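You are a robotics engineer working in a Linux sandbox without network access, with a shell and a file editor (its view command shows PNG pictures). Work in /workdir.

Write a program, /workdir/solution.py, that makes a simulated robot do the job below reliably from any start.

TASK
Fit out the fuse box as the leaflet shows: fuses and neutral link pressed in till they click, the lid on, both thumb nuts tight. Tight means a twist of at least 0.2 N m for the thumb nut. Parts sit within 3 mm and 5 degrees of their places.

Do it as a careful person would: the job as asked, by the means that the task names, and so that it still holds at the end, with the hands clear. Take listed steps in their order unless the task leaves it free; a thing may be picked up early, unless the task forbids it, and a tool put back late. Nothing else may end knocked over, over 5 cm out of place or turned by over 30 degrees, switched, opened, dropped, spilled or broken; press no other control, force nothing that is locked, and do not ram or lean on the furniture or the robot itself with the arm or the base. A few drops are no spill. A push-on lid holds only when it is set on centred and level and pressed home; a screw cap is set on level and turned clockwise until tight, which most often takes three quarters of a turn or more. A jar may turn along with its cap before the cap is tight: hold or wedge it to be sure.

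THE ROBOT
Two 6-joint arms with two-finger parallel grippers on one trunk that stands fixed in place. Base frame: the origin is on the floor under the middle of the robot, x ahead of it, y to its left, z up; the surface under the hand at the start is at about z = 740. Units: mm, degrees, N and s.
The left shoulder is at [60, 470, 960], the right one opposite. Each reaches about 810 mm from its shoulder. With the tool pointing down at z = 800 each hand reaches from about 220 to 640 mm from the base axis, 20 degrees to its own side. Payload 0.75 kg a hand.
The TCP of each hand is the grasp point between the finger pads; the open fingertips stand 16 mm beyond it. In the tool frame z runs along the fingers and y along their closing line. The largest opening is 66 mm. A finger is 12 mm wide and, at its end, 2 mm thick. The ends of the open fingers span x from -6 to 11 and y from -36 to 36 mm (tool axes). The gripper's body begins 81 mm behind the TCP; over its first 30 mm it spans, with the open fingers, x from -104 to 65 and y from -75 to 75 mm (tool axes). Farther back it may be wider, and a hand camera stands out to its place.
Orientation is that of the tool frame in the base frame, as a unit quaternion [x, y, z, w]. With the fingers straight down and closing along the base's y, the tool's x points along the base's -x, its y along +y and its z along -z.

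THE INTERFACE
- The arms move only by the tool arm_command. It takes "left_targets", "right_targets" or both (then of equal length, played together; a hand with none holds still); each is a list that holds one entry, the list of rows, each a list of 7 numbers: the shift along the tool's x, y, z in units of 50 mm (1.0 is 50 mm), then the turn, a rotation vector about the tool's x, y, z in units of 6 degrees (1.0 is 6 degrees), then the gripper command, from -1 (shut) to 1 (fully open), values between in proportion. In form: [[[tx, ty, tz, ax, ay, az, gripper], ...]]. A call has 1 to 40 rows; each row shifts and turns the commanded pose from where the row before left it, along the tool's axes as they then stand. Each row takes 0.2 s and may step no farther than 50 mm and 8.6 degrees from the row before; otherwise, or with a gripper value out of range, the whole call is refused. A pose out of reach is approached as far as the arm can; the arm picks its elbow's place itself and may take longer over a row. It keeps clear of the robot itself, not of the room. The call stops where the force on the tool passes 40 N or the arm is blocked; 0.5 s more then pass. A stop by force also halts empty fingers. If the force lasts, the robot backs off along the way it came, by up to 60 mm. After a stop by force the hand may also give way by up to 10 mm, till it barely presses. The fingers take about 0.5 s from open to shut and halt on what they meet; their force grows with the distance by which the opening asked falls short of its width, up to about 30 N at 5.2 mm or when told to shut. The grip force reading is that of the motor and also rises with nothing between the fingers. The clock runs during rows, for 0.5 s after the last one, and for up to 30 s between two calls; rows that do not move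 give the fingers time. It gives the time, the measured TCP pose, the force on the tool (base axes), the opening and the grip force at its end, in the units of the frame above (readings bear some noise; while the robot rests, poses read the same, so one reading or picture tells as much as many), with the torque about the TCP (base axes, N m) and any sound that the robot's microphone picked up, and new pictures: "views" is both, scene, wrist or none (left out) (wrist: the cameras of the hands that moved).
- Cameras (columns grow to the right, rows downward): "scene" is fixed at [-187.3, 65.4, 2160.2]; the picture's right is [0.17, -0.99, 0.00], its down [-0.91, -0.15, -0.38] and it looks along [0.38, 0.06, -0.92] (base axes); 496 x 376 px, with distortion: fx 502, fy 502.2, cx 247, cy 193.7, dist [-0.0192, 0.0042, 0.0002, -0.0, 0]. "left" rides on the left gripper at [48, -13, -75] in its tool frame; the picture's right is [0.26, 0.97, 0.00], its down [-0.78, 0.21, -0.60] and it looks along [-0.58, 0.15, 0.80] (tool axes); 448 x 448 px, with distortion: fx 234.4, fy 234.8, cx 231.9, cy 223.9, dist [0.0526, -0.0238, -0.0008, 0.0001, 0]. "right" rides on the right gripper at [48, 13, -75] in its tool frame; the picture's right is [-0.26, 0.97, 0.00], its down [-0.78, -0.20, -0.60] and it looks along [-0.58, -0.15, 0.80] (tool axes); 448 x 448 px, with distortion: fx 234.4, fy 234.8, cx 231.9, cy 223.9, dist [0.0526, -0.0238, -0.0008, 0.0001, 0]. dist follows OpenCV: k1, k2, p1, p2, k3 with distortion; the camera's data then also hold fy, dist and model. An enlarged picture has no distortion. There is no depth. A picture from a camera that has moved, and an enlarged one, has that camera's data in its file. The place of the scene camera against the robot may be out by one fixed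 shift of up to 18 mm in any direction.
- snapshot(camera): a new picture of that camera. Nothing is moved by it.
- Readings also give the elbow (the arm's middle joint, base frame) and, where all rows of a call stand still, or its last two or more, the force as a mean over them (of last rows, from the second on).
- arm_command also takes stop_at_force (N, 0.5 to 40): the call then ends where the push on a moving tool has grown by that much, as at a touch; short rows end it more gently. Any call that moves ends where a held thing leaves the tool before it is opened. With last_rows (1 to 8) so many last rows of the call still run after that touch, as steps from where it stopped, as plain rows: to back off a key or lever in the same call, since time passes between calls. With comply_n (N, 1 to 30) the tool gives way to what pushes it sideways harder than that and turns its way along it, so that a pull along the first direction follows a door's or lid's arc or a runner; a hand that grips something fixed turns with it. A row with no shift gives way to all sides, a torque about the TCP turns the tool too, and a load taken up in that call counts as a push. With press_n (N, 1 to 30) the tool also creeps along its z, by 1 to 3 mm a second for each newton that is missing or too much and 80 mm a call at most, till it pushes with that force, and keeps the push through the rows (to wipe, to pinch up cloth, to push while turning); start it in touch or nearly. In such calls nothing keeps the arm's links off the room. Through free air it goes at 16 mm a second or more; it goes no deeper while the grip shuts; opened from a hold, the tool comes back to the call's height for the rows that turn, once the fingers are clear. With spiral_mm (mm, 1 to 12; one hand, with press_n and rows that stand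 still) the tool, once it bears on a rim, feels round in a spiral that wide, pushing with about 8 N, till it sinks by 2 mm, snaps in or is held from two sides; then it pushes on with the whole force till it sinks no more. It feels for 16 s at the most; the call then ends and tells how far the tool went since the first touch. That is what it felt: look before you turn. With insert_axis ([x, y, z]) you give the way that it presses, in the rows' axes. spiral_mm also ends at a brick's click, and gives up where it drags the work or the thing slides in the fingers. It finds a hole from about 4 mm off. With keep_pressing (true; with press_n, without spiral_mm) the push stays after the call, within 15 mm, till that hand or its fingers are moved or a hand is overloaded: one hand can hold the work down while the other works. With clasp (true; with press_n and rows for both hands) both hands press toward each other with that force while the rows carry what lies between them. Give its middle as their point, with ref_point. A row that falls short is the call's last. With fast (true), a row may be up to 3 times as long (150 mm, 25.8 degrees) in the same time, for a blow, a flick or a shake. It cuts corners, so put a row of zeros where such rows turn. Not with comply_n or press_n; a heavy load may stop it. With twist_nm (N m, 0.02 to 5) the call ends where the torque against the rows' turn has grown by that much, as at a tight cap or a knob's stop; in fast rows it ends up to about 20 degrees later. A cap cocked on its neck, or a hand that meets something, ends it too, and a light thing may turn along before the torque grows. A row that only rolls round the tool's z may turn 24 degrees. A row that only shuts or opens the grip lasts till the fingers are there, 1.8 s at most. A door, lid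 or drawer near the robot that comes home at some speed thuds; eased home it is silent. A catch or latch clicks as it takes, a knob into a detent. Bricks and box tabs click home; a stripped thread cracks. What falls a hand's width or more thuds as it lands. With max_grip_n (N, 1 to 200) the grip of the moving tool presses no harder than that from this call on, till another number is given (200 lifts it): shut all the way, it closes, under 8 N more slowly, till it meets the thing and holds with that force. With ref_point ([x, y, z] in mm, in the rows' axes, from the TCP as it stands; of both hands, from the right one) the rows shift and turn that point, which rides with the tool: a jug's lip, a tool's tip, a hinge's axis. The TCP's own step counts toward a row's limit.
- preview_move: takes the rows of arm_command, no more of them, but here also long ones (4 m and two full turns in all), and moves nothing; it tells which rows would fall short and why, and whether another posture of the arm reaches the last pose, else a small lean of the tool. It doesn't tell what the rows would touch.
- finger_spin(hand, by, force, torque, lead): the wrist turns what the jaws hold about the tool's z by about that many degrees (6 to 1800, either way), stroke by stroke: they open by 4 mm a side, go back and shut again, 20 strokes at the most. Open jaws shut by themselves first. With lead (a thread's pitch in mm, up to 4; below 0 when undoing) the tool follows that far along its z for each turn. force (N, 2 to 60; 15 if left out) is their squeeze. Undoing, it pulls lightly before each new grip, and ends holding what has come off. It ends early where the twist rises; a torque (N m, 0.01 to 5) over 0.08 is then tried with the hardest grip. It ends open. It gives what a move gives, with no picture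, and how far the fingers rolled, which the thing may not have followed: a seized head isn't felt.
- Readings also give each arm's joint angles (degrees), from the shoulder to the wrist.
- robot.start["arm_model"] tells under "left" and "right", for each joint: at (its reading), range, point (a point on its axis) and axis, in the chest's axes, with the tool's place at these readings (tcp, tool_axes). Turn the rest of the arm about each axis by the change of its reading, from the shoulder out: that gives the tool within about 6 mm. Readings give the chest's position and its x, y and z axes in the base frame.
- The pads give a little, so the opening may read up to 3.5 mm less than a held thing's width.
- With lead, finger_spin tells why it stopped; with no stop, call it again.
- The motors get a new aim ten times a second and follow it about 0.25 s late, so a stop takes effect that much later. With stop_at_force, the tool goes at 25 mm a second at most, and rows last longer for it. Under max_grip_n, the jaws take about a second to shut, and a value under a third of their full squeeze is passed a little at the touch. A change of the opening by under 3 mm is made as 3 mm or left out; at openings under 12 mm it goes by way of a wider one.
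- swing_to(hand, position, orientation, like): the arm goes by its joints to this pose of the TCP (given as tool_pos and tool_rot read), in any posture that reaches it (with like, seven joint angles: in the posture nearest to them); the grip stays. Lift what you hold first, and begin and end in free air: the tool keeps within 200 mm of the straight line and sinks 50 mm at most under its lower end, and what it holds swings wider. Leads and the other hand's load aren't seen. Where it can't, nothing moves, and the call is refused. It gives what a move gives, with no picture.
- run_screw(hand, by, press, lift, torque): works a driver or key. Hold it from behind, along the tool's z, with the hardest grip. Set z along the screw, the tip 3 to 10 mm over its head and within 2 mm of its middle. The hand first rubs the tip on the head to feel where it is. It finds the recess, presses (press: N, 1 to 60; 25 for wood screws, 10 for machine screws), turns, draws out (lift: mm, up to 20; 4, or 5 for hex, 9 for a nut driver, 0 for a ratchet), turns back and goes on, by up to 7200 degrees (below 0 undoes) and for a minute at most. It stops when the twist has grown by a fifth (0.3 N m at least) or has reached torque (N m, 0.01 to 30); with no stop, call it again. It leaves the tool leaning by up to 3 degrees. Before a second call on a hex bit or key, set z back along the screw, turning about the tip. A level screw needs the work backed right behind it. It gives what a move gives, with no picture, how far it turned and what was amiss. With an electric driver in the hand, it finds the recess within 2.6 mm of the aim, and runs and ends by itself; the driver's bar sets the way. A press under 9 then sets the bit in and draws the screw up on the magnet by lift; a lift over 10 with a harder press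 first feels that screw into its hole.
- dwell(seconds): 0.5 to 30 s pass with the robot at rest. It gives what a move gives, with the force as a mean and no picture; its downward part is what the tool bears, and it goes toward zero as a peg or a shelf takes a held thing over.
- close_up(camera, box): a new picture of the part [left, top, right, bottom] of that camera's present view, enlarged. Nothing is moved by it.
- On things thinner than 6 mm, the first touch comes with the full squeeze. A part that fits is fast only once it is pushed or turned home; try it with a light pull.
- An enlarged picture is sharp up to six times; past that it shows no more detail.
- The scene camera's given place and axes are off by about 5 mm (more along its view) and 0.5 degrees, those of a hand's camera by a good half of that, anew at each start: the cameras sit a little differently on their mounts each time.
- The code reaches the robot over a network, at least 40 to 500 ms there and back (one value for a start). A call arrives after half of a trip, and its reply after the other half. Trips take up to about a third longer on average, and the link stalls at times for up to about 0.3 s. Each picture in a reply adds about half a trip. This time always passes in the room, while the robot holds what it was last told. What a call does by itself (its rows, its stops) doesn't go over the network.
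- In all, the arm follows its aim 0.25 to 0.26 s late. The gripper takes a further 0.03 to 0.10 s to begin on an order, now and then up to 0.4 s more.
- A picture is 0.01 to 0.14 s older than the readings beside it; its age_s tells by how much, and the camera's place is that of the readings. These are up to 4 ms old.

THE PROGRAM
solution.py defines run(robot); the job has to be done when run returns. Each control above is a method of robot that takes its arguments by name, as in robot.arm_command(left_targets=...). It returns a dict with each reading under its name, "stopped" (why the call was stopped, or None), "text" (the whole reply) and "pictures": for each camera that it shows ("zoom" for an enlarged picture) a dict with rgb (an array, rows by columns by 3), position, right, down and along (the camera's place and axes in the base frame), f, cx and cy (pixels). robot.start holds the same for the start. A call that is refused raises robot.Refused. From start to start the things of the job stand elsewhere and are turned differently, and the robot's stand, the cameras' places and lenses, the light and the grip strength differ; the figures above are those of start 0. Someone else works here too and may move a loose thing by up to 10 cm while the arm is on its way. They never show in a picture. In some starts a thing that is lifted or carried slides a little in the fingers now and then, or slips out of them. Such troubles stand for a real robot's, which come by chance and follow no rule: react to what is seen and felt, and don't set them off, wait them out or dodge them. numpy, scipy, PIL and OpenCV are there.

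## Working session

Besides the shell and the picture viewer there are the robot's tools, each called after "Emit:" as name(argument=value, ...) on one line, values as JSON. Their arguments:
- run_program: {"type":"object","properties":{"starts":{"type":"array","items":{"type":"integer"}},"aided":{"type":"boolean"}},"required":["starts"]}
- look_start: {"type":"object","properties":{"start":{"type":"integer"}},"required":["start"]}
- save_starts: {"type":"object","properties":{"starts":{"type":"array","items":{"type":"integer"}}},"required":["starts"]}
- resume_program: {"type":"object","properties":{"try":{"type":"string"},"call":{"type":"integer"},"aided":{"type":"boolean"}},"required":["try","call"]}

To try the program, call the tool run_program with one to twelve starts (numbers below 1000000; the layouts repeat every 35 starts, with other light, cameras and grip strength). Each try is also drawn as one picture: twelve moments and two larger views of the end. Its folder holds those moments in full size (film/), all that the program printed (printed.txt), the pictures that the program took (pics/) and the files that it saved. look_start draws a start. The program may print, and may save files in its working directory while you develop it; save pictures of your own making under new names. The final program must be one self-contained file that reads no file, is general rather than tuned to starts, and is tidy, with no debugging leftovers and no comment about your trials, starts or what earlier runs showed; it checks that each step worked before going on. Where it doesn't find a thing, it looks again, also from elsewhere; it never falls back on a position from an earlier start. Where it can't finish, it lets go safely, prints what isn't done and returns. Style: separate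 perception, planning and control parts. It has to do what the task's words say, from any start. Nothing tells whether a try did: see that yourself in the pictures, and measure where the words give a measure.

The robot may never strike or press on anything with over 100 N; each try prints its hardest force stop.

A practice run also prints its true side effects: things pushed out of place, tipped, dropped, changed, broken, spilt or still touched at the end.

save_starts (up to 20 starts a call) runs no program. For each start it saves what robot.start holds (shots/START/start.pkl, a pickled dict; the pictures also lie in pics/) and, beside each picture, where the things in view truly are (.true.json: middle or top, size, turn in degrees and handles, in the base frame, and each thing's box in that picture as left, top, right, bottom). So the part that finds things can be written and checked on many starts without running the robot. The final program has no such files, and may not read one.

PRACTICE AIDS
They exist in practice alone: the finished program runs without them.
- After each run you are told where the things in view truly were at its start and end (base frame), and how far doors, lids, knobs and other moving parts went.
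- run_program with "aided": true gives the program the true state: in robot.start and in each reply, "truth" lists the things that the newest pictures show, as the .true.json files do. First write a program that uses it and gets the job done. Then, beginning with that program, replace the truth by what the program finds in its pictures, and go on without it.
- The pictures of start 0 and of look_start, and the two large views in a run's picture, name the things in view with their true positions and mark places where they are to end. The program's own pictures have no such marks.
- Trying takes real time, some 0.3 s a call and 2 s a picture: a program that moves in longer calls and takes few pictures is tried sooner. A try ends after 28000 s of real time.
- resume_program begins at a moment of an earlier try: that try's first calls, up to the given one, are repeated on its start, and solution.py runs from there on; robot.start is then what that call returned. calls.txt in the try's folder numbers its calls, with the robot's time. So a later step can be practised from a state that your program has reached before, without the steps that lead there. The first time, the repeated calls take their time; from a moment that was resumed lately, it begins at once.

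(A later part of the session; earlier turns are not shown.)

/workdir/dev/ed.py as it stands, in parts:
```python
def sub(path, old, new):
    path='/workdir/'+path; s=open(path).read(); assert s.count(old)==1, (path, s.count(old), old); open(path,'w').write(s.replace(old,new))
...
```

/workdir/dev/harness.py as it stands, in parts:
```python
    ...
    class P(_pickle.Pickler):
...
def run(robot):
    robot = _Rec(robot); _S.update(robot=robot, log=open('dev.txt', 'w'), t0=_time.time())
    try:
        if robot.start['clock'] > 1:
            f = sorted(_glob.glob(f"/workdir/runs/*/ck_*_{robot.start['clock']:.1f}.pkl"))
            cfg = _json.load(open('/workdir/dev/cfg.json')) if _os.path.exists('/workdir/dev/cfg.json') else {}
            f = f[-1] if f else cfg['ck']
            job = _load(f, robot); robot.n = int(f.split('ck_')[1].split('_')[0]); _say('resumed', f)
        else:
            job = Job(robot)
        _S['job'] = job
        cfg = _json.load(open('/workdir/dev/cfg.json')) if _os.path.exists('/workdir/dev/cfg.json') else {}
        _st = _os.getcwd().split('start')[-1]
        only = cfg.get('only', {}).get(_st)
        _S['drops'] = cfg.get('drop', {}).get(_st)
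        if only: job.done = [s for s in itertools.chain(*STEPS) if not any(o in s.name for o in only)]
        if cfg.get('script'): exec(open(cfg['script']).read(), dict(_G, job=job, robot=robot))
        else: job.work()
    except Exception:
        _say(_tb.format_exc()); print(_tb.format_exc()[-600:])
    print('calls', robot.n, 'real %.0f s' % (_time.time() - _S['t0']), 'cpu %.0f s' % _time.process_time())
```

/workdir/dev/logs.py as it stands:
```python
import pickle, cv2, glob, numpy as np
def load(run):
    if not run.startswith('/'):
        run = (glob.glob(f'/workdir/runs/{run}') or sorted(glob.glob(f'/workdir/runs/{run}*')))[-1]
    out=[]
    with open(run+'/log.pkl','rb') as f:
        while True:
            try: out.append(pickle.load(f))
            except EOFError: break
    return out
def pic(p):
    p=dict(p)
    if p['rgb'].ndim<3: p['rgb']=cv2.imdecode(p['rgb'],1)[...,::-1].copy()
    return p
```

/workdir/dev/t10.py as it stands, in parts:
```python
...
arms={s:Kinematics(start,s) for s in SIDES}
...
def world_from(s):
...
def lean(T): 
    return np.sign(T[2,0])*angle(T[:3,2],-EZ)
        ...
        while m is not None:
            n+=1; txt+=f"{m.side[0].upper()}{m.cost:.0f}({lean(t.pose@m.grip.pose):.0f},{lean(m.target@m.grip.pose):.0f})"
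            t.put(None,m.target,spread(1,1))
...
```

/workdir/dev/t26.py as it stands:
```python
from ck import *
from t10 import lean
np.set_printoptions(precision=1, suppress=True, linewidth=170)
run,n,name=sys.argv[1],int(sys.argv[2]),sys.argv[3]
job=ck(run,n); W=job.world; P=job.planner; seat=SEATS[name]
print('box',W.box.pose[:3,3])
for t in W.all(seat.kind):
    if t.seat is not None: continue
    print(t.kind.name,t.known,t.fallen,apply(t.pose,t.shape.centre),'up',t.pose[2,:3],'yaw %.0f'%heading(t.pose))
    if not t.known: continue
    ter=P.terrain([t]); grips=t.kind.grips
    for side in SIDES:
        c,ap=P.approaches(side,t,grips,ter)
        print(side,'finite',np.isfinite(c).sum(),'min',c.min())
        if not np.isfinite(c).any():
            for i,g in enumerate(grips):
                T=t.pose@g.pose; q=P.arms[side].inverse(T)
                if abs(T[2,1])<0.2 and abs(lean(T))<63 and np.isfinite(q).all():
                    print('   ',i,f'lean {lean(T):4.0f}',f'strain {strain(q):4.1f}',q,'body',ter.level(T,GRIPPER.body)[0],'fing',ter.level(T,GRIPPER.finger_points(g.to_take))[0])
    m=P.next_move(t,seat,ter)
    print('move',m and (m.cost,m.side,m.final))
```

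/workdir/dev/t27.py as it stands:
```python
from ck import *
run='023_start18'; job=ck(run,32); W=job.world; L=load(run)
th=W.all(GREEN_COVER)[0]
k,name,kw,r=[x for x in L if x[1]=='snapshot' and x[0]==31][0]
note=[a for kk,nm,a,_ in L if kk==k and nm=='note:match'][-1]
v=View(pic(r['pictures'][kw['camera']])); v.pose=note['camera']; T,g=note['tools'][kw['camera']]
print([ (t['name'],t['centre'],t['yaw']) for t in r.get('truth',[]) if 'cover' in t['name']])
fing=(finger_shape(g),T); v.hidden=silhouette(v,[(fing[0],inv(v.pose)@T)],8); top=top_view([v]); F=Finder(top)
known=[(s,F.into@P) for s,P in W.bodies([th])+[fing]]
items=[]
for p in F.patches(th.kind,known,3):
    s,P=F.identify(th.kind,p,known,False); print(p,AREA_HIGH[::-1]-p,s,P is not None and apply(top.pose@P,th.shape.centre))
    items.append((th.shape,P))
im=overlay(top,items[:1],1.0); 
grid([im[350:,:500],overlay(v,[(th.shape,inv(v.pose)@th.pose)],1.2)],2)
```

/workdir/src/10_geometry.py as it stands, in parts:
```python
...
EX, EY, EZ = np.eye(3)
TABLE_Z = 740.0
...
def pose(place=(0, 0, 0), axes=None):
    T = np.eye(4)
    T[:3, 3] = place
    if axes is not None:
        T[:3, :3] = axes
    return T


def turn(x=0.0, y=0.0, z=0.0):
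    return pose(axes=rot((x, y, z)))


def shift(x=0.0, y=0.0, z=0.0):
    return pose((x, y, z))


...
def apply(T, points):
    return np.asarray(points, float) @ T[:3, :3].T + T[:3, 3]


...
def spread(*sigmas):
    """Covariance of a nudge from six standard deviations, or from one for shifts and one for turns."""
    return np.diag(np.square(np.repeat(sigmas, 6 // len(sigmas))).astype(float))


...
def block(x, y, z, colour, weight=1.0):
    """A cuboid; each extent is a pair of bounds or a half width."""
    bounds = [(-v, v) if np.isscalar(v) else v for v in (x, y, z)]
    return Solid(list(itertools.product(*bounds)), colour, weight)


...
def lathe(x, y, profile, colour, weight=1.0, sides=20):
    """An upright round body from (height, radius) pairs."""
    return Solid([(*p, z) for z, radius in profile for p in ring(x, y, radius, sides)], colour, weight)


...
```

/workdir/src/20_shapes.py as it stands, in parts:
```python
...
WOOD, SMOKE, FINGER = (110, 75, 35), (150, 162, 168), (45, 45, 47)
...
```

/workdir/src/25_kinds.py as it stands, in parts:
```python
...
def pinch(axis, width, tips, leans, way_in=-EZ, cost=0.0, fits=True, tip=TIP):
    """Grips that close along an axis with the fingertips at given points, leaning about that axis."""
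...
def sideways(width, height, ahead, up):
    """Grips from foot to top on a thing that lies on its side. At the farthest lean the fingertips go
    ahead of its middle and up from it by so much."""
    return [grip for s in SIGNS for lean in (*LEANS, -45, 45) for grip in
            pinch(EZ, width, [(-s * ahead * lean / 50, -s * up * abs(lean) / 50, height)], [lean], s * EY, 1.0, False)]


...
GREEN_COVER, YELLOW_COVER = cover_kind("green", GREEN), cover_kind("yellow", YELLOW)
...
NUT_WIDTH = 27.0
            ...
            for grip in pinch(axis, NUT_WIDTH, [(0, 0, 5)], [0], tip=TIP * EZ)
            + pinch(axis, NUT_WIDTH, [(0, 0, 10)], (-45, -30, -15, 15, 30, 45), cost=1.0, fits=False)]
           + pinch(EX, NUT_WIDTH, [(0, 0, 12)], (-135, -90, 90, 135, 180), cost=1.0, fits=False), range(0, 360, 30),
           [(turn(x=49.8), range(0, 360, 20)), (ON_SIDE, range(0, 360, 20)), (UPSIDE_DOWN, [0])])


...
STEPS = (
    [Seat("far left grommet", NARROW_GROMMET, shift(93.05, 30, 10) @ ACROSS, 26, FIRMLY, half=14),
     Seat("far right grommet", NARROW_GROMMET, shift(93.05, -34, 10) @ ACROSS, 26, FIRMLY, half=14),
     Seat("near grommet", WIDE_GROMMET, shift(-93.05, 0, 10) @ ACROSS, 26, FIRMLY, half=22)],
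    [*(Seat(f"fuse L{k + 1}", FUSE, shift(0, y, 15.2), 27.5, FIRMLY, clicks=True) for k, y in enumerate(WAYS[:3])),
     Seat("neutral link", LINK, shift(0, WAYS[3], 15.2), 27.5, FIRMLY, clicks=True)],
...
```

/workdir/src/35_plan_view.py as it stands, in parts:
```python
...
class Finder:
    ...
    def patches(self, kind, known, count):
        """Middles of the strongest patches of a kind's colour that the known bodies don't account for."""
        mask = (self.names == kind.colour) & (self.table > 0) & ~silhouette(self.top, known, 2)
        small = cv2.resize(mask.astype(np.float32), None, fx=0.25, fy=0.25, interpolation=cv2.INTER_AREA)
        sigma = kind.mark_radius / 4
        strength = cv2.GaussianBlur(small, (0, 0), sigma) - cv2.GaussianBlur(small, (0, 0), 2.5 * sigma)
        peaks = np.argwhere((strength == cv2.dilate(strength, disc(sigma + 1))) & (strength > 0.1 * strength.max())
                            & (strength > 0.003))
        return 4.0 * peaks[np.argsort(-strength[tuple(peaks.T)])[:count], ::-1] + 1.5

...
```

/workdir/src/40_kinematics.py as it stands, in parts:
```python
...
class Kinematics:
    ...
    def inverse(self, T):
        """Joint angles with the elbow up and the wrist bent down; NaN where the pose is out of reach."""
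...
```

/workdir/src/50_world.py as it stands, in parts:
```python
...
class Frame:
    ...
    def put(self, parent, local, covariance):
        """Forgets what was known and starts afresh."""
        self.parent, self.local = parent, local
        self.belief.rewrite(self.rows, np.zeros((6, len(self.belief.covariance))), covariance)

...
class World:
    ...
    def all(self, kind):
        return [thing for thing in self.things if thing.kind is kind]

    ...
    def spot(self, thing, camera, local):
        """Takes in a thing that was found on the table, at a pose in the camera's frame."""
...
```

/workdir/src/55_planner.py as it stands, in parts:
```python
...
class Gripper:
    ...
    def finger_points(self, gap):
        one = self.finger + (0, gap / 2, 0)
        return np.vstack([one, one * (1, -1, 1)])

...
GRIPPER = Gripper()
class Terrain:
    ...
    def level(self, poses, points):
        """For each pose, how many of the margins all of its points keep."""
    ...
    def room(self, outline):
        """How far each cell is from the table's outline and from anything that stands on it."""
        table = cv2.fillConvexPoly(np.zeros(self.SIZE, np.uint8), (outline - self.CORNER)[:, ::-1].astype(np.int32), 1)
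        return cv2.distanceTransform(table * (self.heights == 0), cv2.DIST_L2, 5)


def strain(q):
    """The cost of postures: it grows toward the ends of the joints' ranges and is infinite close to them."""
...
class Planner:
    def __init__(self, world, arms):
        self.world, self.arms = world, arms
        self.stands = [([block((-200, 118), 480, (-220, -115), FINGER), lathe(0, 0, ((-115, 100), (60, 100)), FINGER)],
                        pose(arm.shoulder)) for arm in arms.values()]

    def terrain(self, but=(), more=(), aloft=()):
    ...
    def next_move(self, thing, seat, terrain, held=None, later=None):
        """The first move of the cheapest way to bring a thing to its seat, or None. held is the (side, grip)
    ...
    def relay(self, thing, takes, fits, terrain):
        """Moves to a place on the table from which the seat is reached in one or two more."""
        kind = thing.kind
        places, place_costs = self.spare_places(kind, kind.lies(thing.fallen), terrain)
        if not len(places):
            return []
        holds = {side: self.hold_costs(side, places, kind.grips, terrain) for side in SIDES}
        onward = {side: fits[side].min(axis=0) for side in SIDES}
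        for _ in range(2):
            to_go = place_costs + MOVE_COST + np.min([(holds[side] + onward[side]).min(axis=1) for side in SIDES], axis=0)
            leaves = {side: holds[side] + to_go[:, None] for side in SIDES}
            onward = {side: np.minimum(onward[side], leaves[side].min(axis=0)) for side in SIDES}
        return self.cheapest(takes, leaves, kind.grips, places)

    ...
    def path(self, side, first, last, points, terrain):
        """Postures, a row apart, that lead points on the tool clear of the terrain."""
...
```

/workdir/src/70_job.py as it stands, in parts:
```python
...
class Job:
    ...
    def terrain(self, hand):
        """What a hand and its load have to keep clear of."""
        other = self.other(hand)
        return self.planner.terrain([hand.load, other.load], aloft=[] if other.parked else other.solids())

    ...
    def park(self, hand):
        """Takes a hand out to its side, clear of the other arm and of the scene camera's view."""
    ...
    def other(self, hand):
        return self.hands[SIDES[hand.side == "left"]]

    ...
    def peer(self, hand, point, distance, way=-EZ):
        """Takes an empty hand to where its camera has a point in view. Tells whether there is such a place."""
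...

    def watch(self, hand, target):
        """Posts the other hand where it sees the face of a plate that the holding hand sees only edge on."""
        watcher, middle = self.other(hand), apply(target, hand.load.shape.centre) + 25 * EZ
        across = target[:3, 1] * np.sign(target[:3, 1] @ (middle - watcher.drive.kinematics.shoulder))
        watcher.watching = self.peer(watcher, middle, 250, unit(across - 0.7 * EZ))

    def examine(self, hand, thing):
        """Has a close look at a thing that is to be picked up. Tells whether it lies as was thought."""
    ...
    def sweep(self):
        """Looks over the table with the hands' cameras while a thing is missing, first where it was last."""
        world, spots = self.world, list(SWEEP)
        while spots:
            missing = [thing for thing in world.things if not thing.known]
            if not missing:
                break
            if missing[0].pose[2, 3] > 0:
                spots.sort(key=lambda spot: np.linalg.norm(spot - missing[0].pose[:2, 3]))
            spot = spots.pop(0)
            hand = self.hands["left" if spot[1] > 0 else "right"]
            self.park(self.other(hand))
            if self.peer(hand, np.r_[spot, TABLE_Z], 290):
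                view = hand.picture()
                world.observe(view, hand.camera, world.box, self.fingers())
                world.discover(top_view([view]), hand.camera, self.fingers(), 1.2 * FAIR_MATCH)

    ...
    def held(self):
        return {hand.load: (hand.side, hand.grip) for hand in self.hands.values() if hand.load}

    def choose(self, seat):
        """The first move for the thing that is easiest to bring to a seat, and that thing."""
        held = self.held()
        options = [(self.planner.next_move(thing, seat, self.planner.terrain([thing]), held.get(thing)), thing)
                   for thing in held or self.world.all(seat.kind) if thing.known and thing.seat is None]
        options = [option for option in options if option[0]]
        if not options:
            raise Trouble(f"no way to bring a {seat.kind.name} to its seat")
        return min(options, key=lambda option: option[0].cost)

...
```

View /workdir/tmp/a.png

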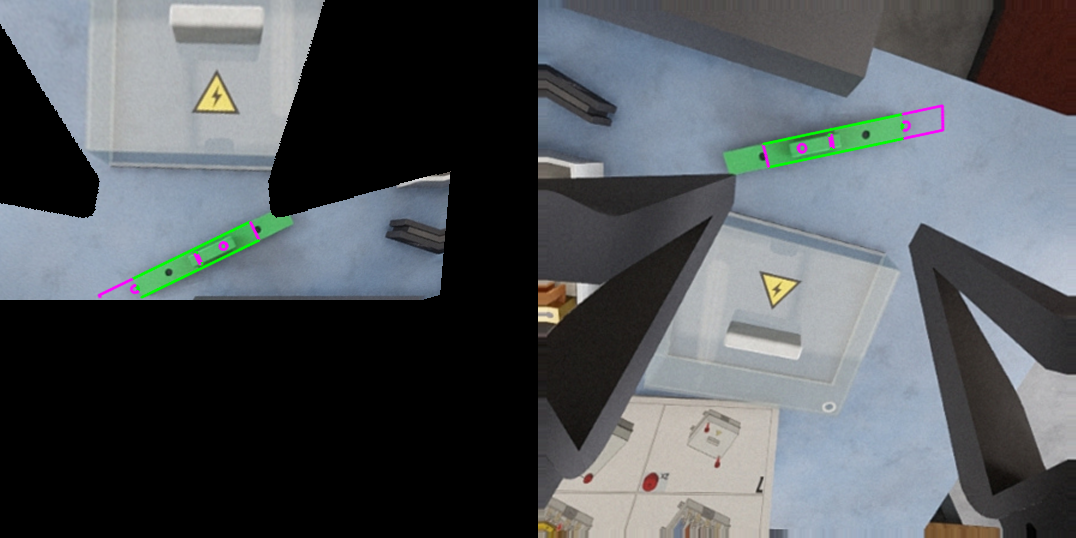

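```bash
cd /workdir; cat dev/ed.py; cat src/20_shapes.py | sed -n 1,131p; cat dev/dry.py
```

```text
def sub(path, old, new):
    path='/workdir/'+path; s=open(path).read(); assert s.count(old)==1, (path, s.count(old), old); open(path,'w').write(s.replace(old,new))
def span(path, a, b, new):
    path='/workdir/'+path; s=open(path).read(); i=s.index(a); j=s.index(b,i) if b else len(s); open(path,'w').write(s[:i]+new+s[j:])


# =====================================================================================
# What the things look like. In the box's frame x points to the wall with the two narrow
# notches, y toward L1 and z up from the table. A part's origin is under its middle.
# =====================================================================================

GREY, FLOOR, CERAMIC = (140, 141, 136), (125, 122, 114), (200, 197, 186)
BRASS, COPPER, STEEL = (215, 185, 80), (185, 110, 55), (190, 190, 190)
WHITE, METAL, BLUE, BLACK = (205, 203, 195), (155, 155, 155), (40, 85, 175), (38, 38, 40)
RED, YELLOW, GREEN, ORANGE = (165, 30, 32), (195, 175, 35), (45, 150, 60), (230, 130, 30)
WOOD, SMOKE, FINGER = (110, 75, 35), (150, 162, 168), (45, 45, 47)

SIGNS = (-1, 1)
WAYS = (72.0, 24.0, -24.0, -72.0)
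GUIDES = (48.0, 0.0, -48.0)
POSTS = ((80.0, 90.0), (-80.0, -90.0))
WALL_TOP, LID_HEIGHT, STUD_TOP = 35.9, 54.0, 97.3
RACK_SLOTS = (45.0, 0.0, -45.0)


def span(sign, low, high):
    return sorted((sign * low, sign * high))


def bar(x, section, colour, weight=1.0):
    """A body along x from its cross-section, given as (y, z) pairs."""
    return Solid([(end, y, z) for end in x for y, z in section], colour, weight)


def box_shape():
    solids = [block(91.1, 102.1, (0, 6), FLOOR, 0)]
    for s in SIGNS:
        solids += [block(95, span(s, 102.1, 106), (0, WALL_TOP), GREY),
                   block(span(s, 91.1, 95), 102.1, (0, 10), GREY),
                   block((-95, -91.1), span(s, 22.6, 102.1), (10, WALL_TOP), GREY)]
        solids += [block((x - 10.7, x + 10.7), span(s, 106, 123.3), (0, 4.5), GREY, 0.4) for x in (-60, 60)]
    solids += [block((91.1, 95), y, (10, WALL_TOP), GREY) for y in ((-102.1, -48.7), (-19.3, 15.3), (44.7, 102.1))]
    for y in WAYS:
        solids.append(block(41.8, (y - 14.8, y + 14.8), (6, 15.2), CERAMIC))
        for s in SIGNS:
            solids += [block(span(s, 49.2, 66.8), (y - 7.8, y + 7.8), (6, 29.7), BRASS),
                       prism(ring(s * 58, y, 4.3, 6, 30), (29.7, 29.9), (115, 100, 85)),
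                       block(span(s, 38.9, 49.2), (y - 5.8, y + 5.8), (15.2, 18.5), COPPER)]
            jaw = ((3.4, 15.2), (6.4, 15.2), (6.4, 42.6), (5.5, 42.6), (3.4, 38.9))
            solids += [bar(span(s, 29.65, 38.9), [(y + t * a, z) for a, z in jaw], COPPER) for t in SIGNS]
    for y, s in itertools.product(GUIDES, SIGNS):
        cheek = ((1.9, 6), (4.95, 6), (4.95, 27.9), (1.9, 24.2))
        solids += [bar(span(s, 35.1, 44.55), [(y + t * a, z) for a, z in cheek], GREY, 0.5) for t in SIGNS]
        solids.append(block(span(s, 44.55, 46.8), (y - 4.95, y + 4.95), (6, 27.9), GREY, 0.5))
        if y:
            solids += [lathe(s * 58, y, ((6, 5.5), (29.9, 5.5)), (150, 151, 147), 0.4),
                       lathe(s * 58, y, ((29.9, 3.05), (40.9, 3.05), (43.1, 1.75)), (165, 166, 162), 0.4, 14)]
    for x, y in POSTS:
        solids += [lathe(x, y, ((6, 6.6), (84.7, 6.6)), (150, 151, 147)),
                   lathe(x, y, ((84.7, 2.7), (94.5, 2.7), (STUD_TOP, 2.0)), STEEL, 0.6, 14)]
    return Shape(solids, 2.5)


def blades(start):
    section = [(t * y, z) for t in SIGNS for y, z in ((3, 23.9), (3, 11), (2, 8.9))]
    return [bar(span(s, start, 39), section, WHITE) for s in SIGNS]


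def fuse_shape():
    solids = [block(23.4, 14.1, (0.2, 39.8), WHITE), *blades(27.9)]
    for s in SIGNS:
        solids += [block(span(s, 23.4, 27.9), 14.5, (0, 39.8), METAL),
                   block(span(s, 24.7, 26.5), 7, (39.8, 47.8), METAL, 0.6)]
    return Shape(solids, 1.2)


def link_shape():
    return Shape([block(27.2, 10.8, (0.3, 25.7), BLUE), block(21.8, 6.8, (25.7, 47.7), BLUE), *blades(27.2)], 1.2)


def grommet_shape(half):
    flange = ((8.8, 0), (8.8, 25.5), (3.55, 25.5), (2.45, 23), (2.45, 2.5), (3.55, 0))
    solids = [bar((-half, half), [(s * y, z) for y, z in flange], BLACK) for s in SIGNS]
    return Shape([*solids, block(half - 5, 2.4, (0, 25.5), BLACK)], 1.0)


def partition_shape():
    """Its faces mirror their surroundings at a slant, so that its lower edge is hardly to be trusted."""
    shape = Shape([block(44, 1.5, (0, 66), ORANGE)], 1.2)
    shape.weight = np.interp(shape.sample[:, 2], (0, 15), (0.15, 1.0))
    return shape


def cover_shape(colour):
    holes = [lathe(x, 0, ((7, 3.5), (7.1, 3.5)), (50, 50, 35), 1.0, 14) for x in (-48, 48)]
    return Shape([block(82, 10, (0, 7), colour), block(21.7, 5.7, (7, 23.8), colour, 0.6), *holes], 1.2)


def nut_shape():
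    return Shape([lathe(0, 0, ((7.7, 13.5), (20, 13.5)), RED, 1.0, 28), lathe(0, 0, ((0, 7), (7.7, 7)), RED, 0.3),
                  lathe(0, 0, ((20, 3.1), (20.1, 3.1)), (45, 15, 15), 1.0, 14)], 1.2)


def lid_shape():
    top = LID_HEIGHT
    solids = [block(94.9, 105.9, (0, top), SMOKE, 0.5), block(7.4, 34.7, (top, 76), WHITE)]
    solids[0].clear = True
    for radius, lift, colour in ((24.2, 0.1, (65, 65, 60)), (19.0, 0.2, (215, 195, 45))):
        corners = [(radius, 0), (-radius / 2, 0.81 * radius), (-radius / 2, -0.81 * radius)]
        solids.append(prism(np.array(corners) - (50.8, 0), (top, top + lift), colour, 2.0))
    for x, y in POSTS:
        solids += [lathe(x, y, ((top, 7.5), (top + 0.1, 7.5)), (200, 202, 200), 1.5),
                   lathe(x, y, ((top, 4.5), (top + 0.2, 4.5)), (120, 130, 140), 2.0, 16)]
    return Shape(solids, 1.6)


def rack_shape():
    rails = [block(33.7, span(s, 2, 8.9) + np.array(y), (6, 21.8), (100, 65, 28)) for y in RACK_SLOTS for s in SIGNS]
    return Shape([block(33.7, 61.8, (0, 6), WOOD), *rails], 2.0)


def finger_shape(gap):
    """Both fingers in the tool's frame. Only their fronts are true enough to be fitted."""
    sections = ((16, -0.45, 9.5, -0.4, 0.5), (-25, -14.8, 17.7, 3.4, 18.5), (-38, -20, 21, 4.5, 24),
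                (-52, -25, 30, 6, 26), (-66, -25, 28, 7, 25))
    solids = [Solid([(x, s * (gap / 2 + y), z) for z, x0, x1, y0, y1 in part for x in (x0, x1) for y in (y0, y1)],
                    FINGER, weight)
              for s in SIGNS for part, weight in ((sections[:2], 1), (sections[1:3], 0), (sections[2:], 0))]
    shape = Shape(solids, 1.0)
    shape.weight = np.where(shape.sample[:, 2] > -23, shape.weight, 1e-6)
    return shape


def leaflet_shape():
    return Shape([Solid([(x + t, y, z) for x, z in ((0, 0), (134, 265)) for t in (0, 3) for y in (-210, 210)], WHITE)], 4.0)
"""Dry run: the job's logic against a crude stand-in for the robot (no physics, oracle vision). usage: dry.py [-v] [slip=P] LAYOUT..."""
import core, sys, time, traceback
from core import *
from t10 import world_from, start
VERBOSE='-v' in sys.argv
OPT={a.split('=')[0]:float(a.split('=')[1]) for a in sys.argv if '=' in a}
class S: pass
def say(*a):
    if VERBOSE: print(f'{S.calls:4d}',*a,flush=True)
def true_tool(side):
    h=S.job.hands[side]; return h.drive.kinematics.forward(h.drive.posture+S.off[side])
def true_pose(t):
    o=S.truth[t]
    return true_tool(o['hand'])@o['local'] if o['hand'] else o['pose']
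def true_cam(frame):
    for s,h in S.job.hands.items():
        if frame is h.camera: return true_tool(s)@S.mount[s]
    return S.job.world.overhead.pose
def carried(side): return [t for t,o in S.truth.items() if o['hand']==side]
def drop(t):
    T=true_pose(t); o=S.truth[t]; o['hand']=None
    T=nudge(T,np.r_[S.rng.normal(size=2)*8,0,S.rng.normal(size=3)*OPT.get('tumble',20)])
    o['pose']=t.kind.settled(T); say('   DROP',t.kind.name,o['pose'][:3,3])
def check(side,qs,touch):
    h=S.job.hands[side]; arm=h.drive.kinematics
    tools=arm.forward(np.array(qs)+S.off[side]); pts=GRIPPER.points(h.drive.gap); load=carried(side)
    sets=[('hand',pts)]+([] if touch else [(t.kind.name,apply(S.truth[t]['local'],t.kind.hull)) for t in load])
    other=S.job.other(h)
    bodies=[(t.kind.name,t.shape.solids,true_pose(t),t.shape) for t in S.truth if t not in load]
    bodies+=[('other hand',GRIPPER.solids(other.drive.gap),true_tool(other.side),None)]+[('trunk',s,T,None) for s,T in S.job.planner.stands]
    for what,P in sets:
        Pw=np.einsum('nij,kj->nki',tools[:,:3,:3],P)+tools[:,None,:3,3]; Pw=Pw.reshape(-1,3)
        if Pw[:,2].min()<TABLE_Z-1.5: S.hits.append(f'{S.stage}:{what}/table {TABLE_Z-Pw[:,2].min():.0f}'); say('   HIT',S.hits[-1])
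        for name,solids,T,shape in bodies:
            L=apply(inv(T),Pw)
            if shape is not None: L=L[np.all((L>shape.low)&(L<shape.high),axis=1)]
            if len(L):
                d=min(s.distance(L).min() for s in solids)
                if d<-1.5: S.hits.append(f'{S.stage}:{what}/{name} {-d:.0f}'); say('   HIT',S.hits[-1])
def follow(d,path,pushes=None):
    S.calls+=1; path=np.asarray(path); S.rows+=len(path)+2
    lo,hi=d.kinematics.range.T
    if (path<lo).any() or (path>hi).any(): S.hits.append(f'{S.stage}:range {np.where((path<lo).any(0)|(path>hi).any(0))[0]}'); say('   HIT',S.hits[-1])
    check(d.side,np.vstack([path,(path[1:]+path[:-1])/2]),pushes is not None or S.stage in('lower','withdraw','press'))
    d.push=np.zeros(3) if pushes is None else np.array(pushes[-1],float)
    if not (d.push[2]>5 and S.stage=='catch_thread' or d.push[2]<-8):
        d.posture=path[-1]+S.rng.normal(size=6)*0.04
    d.tool=d.kinematics.forward(d.posture)
    if d.push[2]<-25: d.clicks+=1
    for t in carried(d.side) if S.stage=='press' else ():
        box=S.truth[S.job.world.box]['pose']; P=true_pose(t)
        G=min((box@s.pose@tw for s in sum(STEPS,[]) if s.kind is t.kind for tw in t.kind.twins),key=lambda G:np.linalg.norm(between(P,G)))
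        if np.linalg.norm(between(P,G))<4 and d.push[2]<0:
            d.posture=d.kinematics.inverse(G@inv(S.truth[t]['local']))-S.off[d.side]; d.tool=d.kinematics.forward(d.posture)
    for t in carried(d.side):
        if pushes is None and true_pose(t)[2,3]>775 and t.kind is not PARTITION and S.rng.random()<OPT.get('slip',0) and np.abs(true_pose(t)-S.truth[S.job.world.box]['pose'])[:2,3].max()>150:
            drop(t); d.gap=0.0; raise Trouble('held thing left the tool')
def roll(d,degrees,pace,**o):
    S.calls+=1; S.rows+=int(abs(degrees)/pace)+1
    if o.get('twist_nm')==0.1:
        S.strokes+=1
        if S.strokes%5==0: d.twist=0.5; return False
    d.posture=d.posture+np.r_[0,0,0,0,0,degrees*d.kinematics.sense]; d.tool=d.kinematics.forward(d.posture); return True
def set_jaws(d,gap,squeeze=FULL_SQUEEZE):
    S.calls+=1; S.rows+=5; d.jaws=float(np.clip(2*gap/FULL_GAP-1,-1,1)); T=true_tool(d.side)
    if gap>0:
        for t in carried(d.side):
            P=true_pose(t); S.truth[t].update(hand=None,pose=P)
            box=S.truth[S.job.world.box]['pose']
            if np.abs(P-box)[:2,3].max()>110: S.truth[t]['pose']=t.kind.settled(P)
        d.gap=gap; return
    opening,d.gap=d.gap,0.0
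    for t,o in S.truth.items():
        if not t.kind.grips: continue
        L=inv(T)@true_pose(t); P=apply(L,S.skin[t.kind]); P=P[(P[:,0]>-6)&(P[:,0]<12)&(P[:,2]<16)&(P[:,2]>-20)&(np.abs(P[:,1])<opening/2+2)]
        if len(P):
            if t.kind is NUT and t.seat is not None: d.gap=26.0; return
            g=min(t.kind.grips,key=lambda g:np.linalg.norm(between(inv(g.pose),L)*(1,1,1,.5,.5,.5)))
            e=between(inv(g.pose),L); say('   grip error',e)
            o.update(hand=d.side,local=nudge(inv(g.pose),e*(1,0,1,0,1,0))); d.gap=g.width-1.5; return
class Blank(View):
    def __init__(v,T,f=234.4,size=448):
        v.f=f; v.middle=np.array([231.4,223.4]); v.size=np.array([size,size]); v.pose=T
def picture(h):
    S.calls+=1; S.pics+=1; return Blank(h.camera.pose)
def match(W,view,camera,frame,shape,others,leeway=np.zeros((6,6))):
    guess,slopes=frame.seen_from(camera); own=slopes[:,frame.rows][:,:6]
    cov=2.5*slopes@W.belief.covariance@slopes.T+own@leeway@own.T+spread(0.7,0.5)
    into=inv(true_cam(camera))
    if isinstance(frame,Thing):
        cands=[into@true_pose(t)@tw for t in S.truth if t.kind is frame.kind for tw in t.kind.twins]
    else: cands=[into@true_tool([s for s,h in S.job.hands.items() if h.tool is frame][0])]
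    m=[between(guess,T)@np.linalg.solve(cov,between(guess,T)) for T in cands]; T=cands[int(np.argmin(m))]
    if getattr(frame,'kind',None) is NUT: T=T@turn(z=heading(inv(T)@guess))
    ok=min(m)<25 or getattr(frame,'kind',None) is NUT and np.linalg.norm(between(guess,T)[:3])<20
    others=[(o,inv(camera.pose)@P) for o,P in others]
    o=Outline(view,shape,T if ok else guess,others,200)
    if len(o)<8 or not ok: return Fit(guess,len(o),0.15)
    J=o.jacobian(T)
    S.seen.append((getattr(getattr(frame,'kind',None),'name','fingers'),len(o)))
    return Fit(T,len(o),0.8,J.T@J*min(0.5,60/len(o)),np.zeros(6))
def find_all(W,camera):
    used=[]
    for th in W.things:
        if th.known:
            k=min((t for t in S.truth if t.kind is th.kind),key=lambda t:np.linalg.norm((true_pose(t)-th.pose)[:3,3]))
            if np.linalg.norm((true_pose(k)-th.pose)[:3,3])<25: used.append(k)
            elif th.parent is None: th.known=False
    for th in W.things:
        if not th.known and th.kind is not PARTITION:
            for k in S.truth:
                if k.kind is th.kind and k not in used and not S.truth[k]['hand']:
                    used.append(k); W.spot(th,camera,inv(camera.pose)@nudge(true_pose(k),np.r_[S.bias+S.rng.normal(size=3)*(.7,.7,0),0,0,S.rng.normal()*1.5])); break
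def survey(job):
    W=job.world
    for h in job.hands.values(): job.park(h)
    S.calls+=12; S.pics+=12
    if W.table is None: W.overhead.put(None,pose((-187,65,2160),np.c_[-EY,-EX,-EZ]),spread(12,0.5))
    find_all(W,W.overhead); W.table=S.table
def recognise(W,view,camera,thing,hands,fit):
    if fit.support>SURE: return False
    for k in S.truth:
        if k.kind is thing.kind and np.linalg.norm((true_pose(k)-thing.pose)[:2,3])<90 and not any(o is not thing and o.known and np.linalg.norm((o.pose-true_pose(k))[:3,3])<15 for o in W.things):
            W.spot(thing,camera,inv(true_cam(camera))@true_pose(k)); return True
    return False
def synced(fn):
    def w(d,*a,**k):
        try: return fn(d,*a,**k)
        finally: S.job.hands[d.side].tool.read(d.posture)
    return w
follow,roll,set_jaws=map(synced,(follow,roll,set_jaws))
Drive.follow,Drive.roll,Drive.set_jaws,Hand.picture,World.match,Job.survey,World.recognise=follow,roll,set_jaws,picture,match,survey,recognise
def staged(cls,n):
    fn=getattr(cls,n)
    def w(*a,**k):
        old=S.stage; S.stage=n; S.depth+=1
        if n not in('lower','withdraw','go_above','park'): say(' '*S.depth+n,*[getattr(x,'side',None) or getattr(x,'name',None) or getattr(getattr(x,'kind',None),'name','') for x in a[1:]])
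        if n in('take','hand_over','survey'): S.count[n]=S.count.get(n,0)+1
        try: return fn(*a,**k)
        finally: S.stage=old; S.depth-=1
    setattr(cls,n,w)
for n in 'take put_down hand_over enter press catch_thread screw_down tighten withdraw park go_above watch calibrate recover survey let_go'.split():
    if hasattr(Job,n): staged(Job,n)
staged(Hand,'lower')
def _print(*a):
    if ':' in a[0]: S.notes.append(a[0])
    say(*a)
core.print=_print
class Robot:
    Refused=KeyError
    start=dict(start,pictures={k:pic(v) if not isinstance(v['rgb'],np.ndarray) or v['rgb'].ndim<3 else v for k,v in start['pictures'].items()})
S.skin={}
for s in [int(a) for a in sys.argv[1:] if a.isdigit()]:
    t0=time.time(); S.rng=np.random.default_rng(s+int(OPT.get('seed',0))*100); W0=world_from(s)
    Job.sweep=lambda job:None; S.job=job=Job(Robot); S.calls=S.pics=S.rows=S.depth=S.strokes=0; S.hits=[]; S.notes=[]; S.seen=[]; S.stage=''; S.count={}; S.table=W0.table
    S.off={k:S.rng.normal(size=6)*(.4,.6,.8,1,2,1) for k in SIDES}; S.bias=S.rng.normal(size=3)*(6,6,0)
    S.mount={k:nudge(h.mount,S.rng.normal(size=6)*(2,2,2,.3,.3,.3)) for k,h in job.hands.items()}
    S.truth={t:dict(pose=o.pose,hand=None) for t,o in zip(job.world.things,W0.things) if o.known}
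    for t in S.truth:
        if t.kind.grips and t.kind not in S.skin: S.skin[t.kind]=np.vstack([so.skin(3) for so in t.shape.solids])
    try: job.work()
    except Exception: traceback.print_exc()
    print(s,'box',W0.box.pose[:2,3],f'{time.time()-t0:.0f}s calls {S.calls} pics {S.pics} rows {S.rows}',S.count,'done',len(job.done),'\n   notes',S.notes,'\n   hits',list(dict.fromkeys(S.hits)),flush=True)
```

```bash
cd /workdir; cat > tmp/e.py <<'EOF'
import sys; sys.path.insert(0,'/workdir/dev')
from ed import *
sub('src/35_plan_view.py',"""        strength = cv2.GaussianBlur(small, (0, 0), sigma) - cv2.GaussianBlur(small, (0, 0), 2.5 * sigma)
""","""        near, around = (cv2.GaussianBlur(small, (0, 0), k * sigma, borderType=cv2.BORDER_CONSTANT) for k in (1, 2.5))
        strength = near - around
""")
sub('src/55_planner.py',"""        self.stands = [([block((-200, 118), 480, (-220, -115), FINGER), lathe(0, 0, ((-115, 100), (60, 100)), FINGER)],
                        pose(arm.shoulder)) for arm in arms.values()]
""","""        self.stands = [([block((-200, 118), 142, (-220, -115), FINGER), lathe(0, 0, ((-115, 100), (60, 100)), FINGER)],
                        pose(arm.shoulder)) for arm in arms.values()]
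        self.stands.append(([block((-200, 118), 470, (-220, -115), FINGER)], pose(sum(arm.shoulder for arm in arms.values()) / 2)))
""")
sub('src/25_kinds.py',"""            + pinch(axis, NUT_WIDTH, [(0, 0, 10)], (-45, -30, -15, 15, 30, 45), cost=1.0, fits=False)]
           + pinch(EX, NUT_WIDTH, [(0, 0, 12)], (-135, -90, 90, 135, 180), cost=1.0, fits=False), range(0, 360, 30),
""","""            + pinch(axis, NUT_WIDTH, [(0, 0, 10)], (-45, -30, -15, 15, 30, 45), cost=1.0, fits=False)
            + pinch(axis, NUT_WIDTH, [(0, 0, 12)], (-135, 135), cost=1.0, fits=False)]
           + pinch(EX, NUT_WIDTH, [(0, 0, 12)], (-90, 90), cost=1.0, fits=False), range(0, 360, 30),
""")
sub('src/70_job.py',"""        options = [(self.planner.next_move(thing, seat, self.planner.terrain([thing]), held.get(thing)), thing)
                   for thing in held or self.world.all(seat.kind) if thing.known and thing.seat is None]
        options = [option for option in options if option[0]]
        if not options:
            raise""","""        things = [thing for thing in held or self.world.all(seat.kind) if thing.known and thing.seat is None]
        moves = [self.planner.next_move(thing, seat, self.planner.terrain([thing]), held.get(thing)) for thing in things]
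        options = [(move, thing) for move, thing in zip(moves, things) if move]
        if not options:
            for thing in () if held else things:
                self.review(thing)
            raise""")
sub('src/70_job.py',"""            spot = spots.pop(0)
            hand = self.hands["left" if spot[1] > 0 else "right"]
            self.park(self.other(hand))
            if self.peer(hand, np.r_[spot, TABLE_Z], 290):
                view""","""            hand = self.peer_at(np.r_[spots.pop(0), TABLE_Z], 290)
            if hand:
                view""")
sub('src/70_job.py',"""    def watch(self, hand, target):""","""    def peer_at(self, point, distance):
        \"\"\"Has the nearer hand peer at a point, with the other out of its way. Gives that hand, if it got there.\"\"\"
        hand = self.hands["left" if point[1] > 0 else "right"]
        self.park(self.other(hand))
        return hand if self.peer(hand, point, distance) else None

    def review(self, thing):
        \"\"\"Looks from near by whether a thing truly lies as it seemed to from afar.\"\"\"
        hand = self.peer_at(apply(thing.pose, thing.shape.centre), 150 + thing.shape.radius)
        if hand:
            self.examine(hand, thing)

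    def watch(self, hand, target):""")
EOF
python3 tmp/e.py; cd dev; python3 t27.py; sed -i 's/^job=ck(run,n); W=job.world; P=job.planner;/job=ck(run,n); W=job.world; P=Planner(W,job.planner.arms);/' t26.py;  grep -n "def block" -A8 ../src/10_geometry.py; python3 t26.py 023_start10 199 'far thumb nut' | head
```

```text
[('terminal cover', [415.0, -51.0, 752.0], 6.0), ('terminal cover', [216.0, 588.0, 752.0], -64.0)]
[209.5 601.5] [590.5 218.5] 0.723275504356453 [219.74 586.81 752.19]
132:def block(x, y, z, colour, weight=1.0):
133-    """A cuboid; each extent is a pair of bounds or a half width."""
134-    bounds = [(-v, v) if np.isscalar(v) else v for v in (x, y, z)]
135-    return Solid(list(itertools.product(*bounds)), colour, weight)
136-
137-
138-def prism(outline, z, colour, weight=1.0):
139-    return Solid([(x, y, h) for x, y in outline for h in z], colour, weight)
140-
box [429.  201.6 740.2]
thumb nut True True [673.2 -49.2 753.5] up [0. 1. 0.] yaw 17
left finite 0 min inf
right finite 0 min inf
move None
thumb nut True True [433.3  20.8 750.1] up [-0.  0. -1.] yaw 1
left finite 0 min inf
    14 lean  -45 strain  0.1 [ 63.6  52.2  78.  -61.8  46.3 107.8] body 0 fing 2
    15 lean   45 strain  0.1 [ 64.1  52.5  78.5 -62.3  46.2 -70.9] body 0 fing 2
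    32 lean  -45 strain  2.4 [ 57.1  44.5  95.2 -93.5  19.2 114.1] body 0 fing 0
```

```bash
cd /workdir/dev; python3 - <<'EOF'
from logs import *
L=load('023_start10'); last=None
for k,name,kw,r in L:
    if isinstance(r,dict) and 'truth' in r:
        t=[(x['centre'],x['yaw'],x['tilt'],x['foot_top_z']) for x in r['truth'] if 'nut' in x['name']]
        if t!=last and t and k in range(60,215) and name=='snapshot': print(k,name,t); last=t
EOF
ls ../runs/023_start10/pics | wc -l; grep -n "127 \|125 \|123 " ../runs/023_start10/dev.txt | cut -c1-150 | head -30
```

```text
67 snapshot [([666.0, -52.0, 752.0], 17.0, 90, [735.0, 770.0]), ([372.0, 25.0, 750.0], -36.0, 0, [740.0, 760.0])]
104 snapshot [([666.0, -52.0, 752.0], 17.0, 90, [735.0, 770.0]), ([421.0, -30.0, 752.0], 23.0, 90, [735.0, 770.0])]
144 snapshot [([666.0, -52.0, 752.0], 17.0, 90, [735.0, 770.0]), ([426.0, 20.0, 752.0], -117.0, 59, [732.0, 773.0])]
256
28:  21    80s       see  thumb nut#7        sup 0.68 n 125 d [ 0.5  0.7 -1.5 -0.   0.4  0.2]
29:  21    80s       see  thumb nut#8        sup 0.74 n 125 d [ 0.8 -0.2 -1.7  0.2 -0.3 -0.2]
41:  25    95s       see  thumb nut#8        sup 0.73 n 125 d [-0.   0.4 -0.6 -0.1 -0.1  0.4]
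54:  29   112s       see  thumb nut#7        sup 0.77 n 127 d [ 1.  -0.  -1.8  0.1  0.3 -0. ]
63:  32   126s       see  thumb nut#7        sup 0.76 n 125 d [ 0.7  0.5 -1.4  0.   0.2 -0.3]
87:  38   147s       see  thumb nut#7        sup 0.77 n 125 d [ 0.7  0.3 -0.9  0.1  0.   0.4]
90:  40   151s       see  thumb nut#7        sup 0.77 n 123 d [ 0.3  0.1 -0.7  0.1  0.   0.5]
115:  63   182s       see  thumb nut#8        sup 0.82 n 125 d [-0.2  0.3 -0.7  0.  -0.2  0.1]
211: 123   329s       see  fuse box#2         sup 0.47 n 304 d [ 0.2 -0.   0.   0.2  0.1 -0. ]
212: 123   329s       see  thumb nut#8        sup 0.58 n 129 d [-0.1  0.5 -1.5  0.2  0.  -0.3]
213: 123   330s       see+ thumb nut#8        sup 0.58 n 129 d [-0.1  0.5 -1.5  0.2  0.  -0.4]
214: 123   331s   SPOT thumb nut#8 [431.5 -34.5 753.5] up [-0.  1. -0.] yaw -156
215: 123   331s   withdraw right
217: 125   338s TAKE right thumb nut#8 [431.5 -34.5 753.5] width 27.0 lean 0 q [ 49.1  58.9  50.1  -0.3  73.4 114.9]
218: 125   338s   park left
220: 127   347s       see  thumb nut#8        sup 0.51 n 131 d [-0.3 -0.7 -2.1 -0.2 -0.1 -0.1]
221: 127   347s       see+ thumb nut#8        sup 0.51 n 131 d [-0.3 -0.7 -2.2 -0.2 -0.1 -0.2]
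222: 127   349s   SPOT thumb nut#8 [428.1 -28.3 753.5] up [-0.  1.  0.] yaw 26
```

```bash
cd /workdir; cat > tmp/e.py <<'EOF'
import sys; sys.path.insert(0,'/workdir/dev')
from ed import *
sub('src/25_kinds.py',"""(-135, 135), cost=1.0, fits=False)]
           + pinch(EX, NUT_WIDTH, [(0, 0, 12)], (-90, 90), cost=1.0, fits=False), range(0, 360, 30),
           [(turn(x=49.8), range(0, 360, 20)),""","""(-135, 135, 180), cost=1.0, fits=False)]
           + pinch(EX, NUT_WIDTH, [(0, 0, 12)], (-105, -90, -75, -60, 60, 75, 90, 105), cost=1.0, fits=False)
           + sideways(20, 10, 0, 0), range(0, 360, 30),
           [(turn(x=57), range(0, 360, 20)),""")
sub('src/55_planner.py',"""        for _ in range(2):
            to_go""","""        for _ in range(3):
            to_go""")
sub('src/55_planner.py',"is reached in one or two more.","is reached in a few more.")
EOF
python3 tmp/e.py; cat > dev/t28.py <<'EOF'
"""share of random fallen poses for which the planner has a way"""
from t10 import *
import time
rng=np.random.default_rng(0)
SE={x.name:x for x in sum(STEPS,[])}
for name in sys.argv[2:]:
    seat=SE[name]; res={}; t0=time.time()
    for trial in range(int(sys.argv[1])):
        W=world_from(int(rng.integers(20))); P=Planner(W,arms)
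        t=W.all(seat.kind)[0]; ter=P.terrain([t]); room=ter.room(W.table)
        lies=t.kind.lies(True); li=trial%len(lies)
        while True:
            xy=apply(t.pose,t.shape.centre)[:2]+rng.normal(size=2)*40
            T=shift(*xy,TABLE_Z)@turn(z=rng.uniform(0,360))@pose(-apply(lies[li][0],t.shape.centre)*(1,1,0))@lies[li][0]
            c=(apply(T,t.kind.hull)[:,:2]-ter.CORNER).astype(int)
            if room[c[:,0],c[:,1]].min()>2: break
        t.put(None,T,spread(1,1)); t.fallen=True
        m=P.next_move(t,seat,ter); res.setdefault(li,[]).append(f'{m.cost:.0f}' if m else f'NO({xy[0]:.0f},{xy[1]:.0f},{room[c[:,0],c[:,1]].min():.0f})')
    print(name,'%.0fs'%(time.time()-t0))
    for k,v in res.items(): print('  ',k,' '.join(v),flush=True)
EOF
cd dev; export OMP_NUM_THREADS=1; (python3 t28.py 40 'far thumb nut' 'fuse L1' > ../tmp/o1.txt 2>&1 &) ; python3 t28.py 30 'far left grommet' 'neutral link' 'green cover' > ../tmp/o2.txt 2>&1; sleep 30; cat ../tmp/o1.txt ../tmp/o2.txt
```

```text
far thumb nut 73s
   0 22 23 22 21 23 22 24 23 10 12
   1 25 25 56 26 23 NO(662,189,44) 39 33 NO(544,71,10) 42
   2 59 37 43 35 58 34 37 54 34 70
   3 52 55 58 88 59 70 91 56 76 68
far left grommet 37s
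   0 10 23 9 8 10 18 13 24 11 13
   1 NO(583,126,23) 50 41 NO(255,429,6) 45 47 43 55 53 33
   2 35 29 57 40 48 44 61 43 48 38
neutral link 26s
   0 18 17 17 8 10 14 11 9 18 18
   1 24 31 26 23 38 18 26 25 23 31
   2 55 44 46 48 44 49 48 46 45 58
green cover 8s
   0 8 9 10 10 9 9 13 11 8 8 8 9 9 9 8
   1 NO(254,262,55) NO(267,450,17) NO(327,463,68) NO(309,314,15) NO(273,311,6) NO(346,397,26) NO(288,443,47) NO(220,505,16) NO(282,523,84) NO(321,501,59) NO(310,475,30) NO(285,307,22) NO(273,376,18) NO(268,410,7) NO(265,545,45)
```

```bash
cd /workdir/dev; cat > t29.py <<'EOF'
from t10 import *
np.set_printoptions(precision=1, suppress=True, linewidth=170)
W=world_from(3); P=Planner(W,arms); t=W.all(GREEN_COVER)[0]; ter=P.terrain([t])
lie=t.kind.falls[0][0]
print(apply(lie,[(0,0,15),(0,0,12),(0,0,20),(0,5.7,23.8),(0,5.7,7)]))
for yaw in (0,90):
  t.put(None,shift(330,480,TABLE_Z)@turn(z=yaw)@lie,spread(1,1))
  for i,g in enumerate(t.kind.grips):
    T=t.pose@g.pose; q=P.arms['left'].inverse(T)
    if abs(T[2,1])<0.2 and abs(lean(T))<63 and np.isfinite(q).all():
        print('   ',i,f'lean {lean(T):4.0f}',f'strain {strain(q):4.1f}',q,'body',ter.level(T,GRIPPER.body)[0],'fing',ter.level(T,GRIPPER.finger_points(g.to_take))[0], (apply(T,GRIPPER.finger_points(g.to_take))[:,2].min()-TABLE_Z).round(1), (apply(T,GRIPPER.body)[:,2].min()-TABLE_Z).round(1))
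EOF
python3 t29.py
```

```text
[[  0.  -14.5   7.7]
 [  0.  -11.6   8.5]
 [  0.  -19.4   6.5]
 [  0.  -24.5  11. ]
 [  0.   -8.2  15.2]]
    0 lean  -54 strain  inf [ 33.   37.3 124.8 -48.6  65.3 163.5] body 0 fing 2 3.2 8.2
    1 lean   54 strain  0.0 [ 33.6  38.5 124.  -48.3  65.2 -16. ] body 0 fing 2 3.2 -16.1
    88 lean   -0 strain  0.4 [  0.6  15.5 138.4  -0.9  26.1  91.4] body 5 fing 3 7.7 91.3
    89 lean    0 strain  0.4 [  2.1  15.5 138.4  -0.9  26.1 -87.1] body 5 fing 3 7.7 91.8
    90 lean  -48 strain  3.6 [ 31.3  33.6 127.  -47.5  60.2 160.9] body 0 fing 1 2.8 18.2
    91 lean   48 strain  0.0 [ 32.   34.8 126.2 -47.1  60.1 -18.6] body 0 fing 1 2.8 -1.0
    92 lean  -54 strain  inf [ 33.4  37.5 124.4 -48.2  65.5 163.5] body 0 fing 1 2.4 7.4
    93 lean   54 strain  0.0 [ 34.   38.8 123.6 -47.8  65.4 -16. ] body 0 fing 1 2.4 -16.8
    0 lean  -54 strain  inf [ -1.2  49.3  91.8  -1.   93.3 179.2] body 0 fing 2 3.2 8.2
    1 lean   54 strain  0.0 [-1.2 50.6 90.3 -1.  93.5 -0.8] body 0 fing 2 3.2 -16.1
    88 lean   -0 strain  inf [ -2.   16.8 135.7  -0.   27.8 178. ] body 5 fing 3 7.7 91.3
    89 lean    0 strain  0.1 [ -1.9  17.6 134.2  -0.   28.6  -1.9] body 5 fing 3 7.7 91.8
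    90 lean  -48 strain  inf [ -1.3  45.5  95.8  -0.9  87.1 179.2] body 0 fing 1 2.8 18.2
    91 lean   48 strain  0.0 [-1.3 46.8 94.3 -0.9 87.3 -0.8] body 0 fing 1 2.8 -1.0
    92 lean  -54 strain  inf [ -1.2  49.7  90.9  -1.   93.7 179.2] body 0 fing 1 2.4 7.4
    93 lean   54 strain  0.0 [-1.2 51.1 89.4 -1.  93.9 -0.8] body 0 fing 1 2.4 -16.8
```

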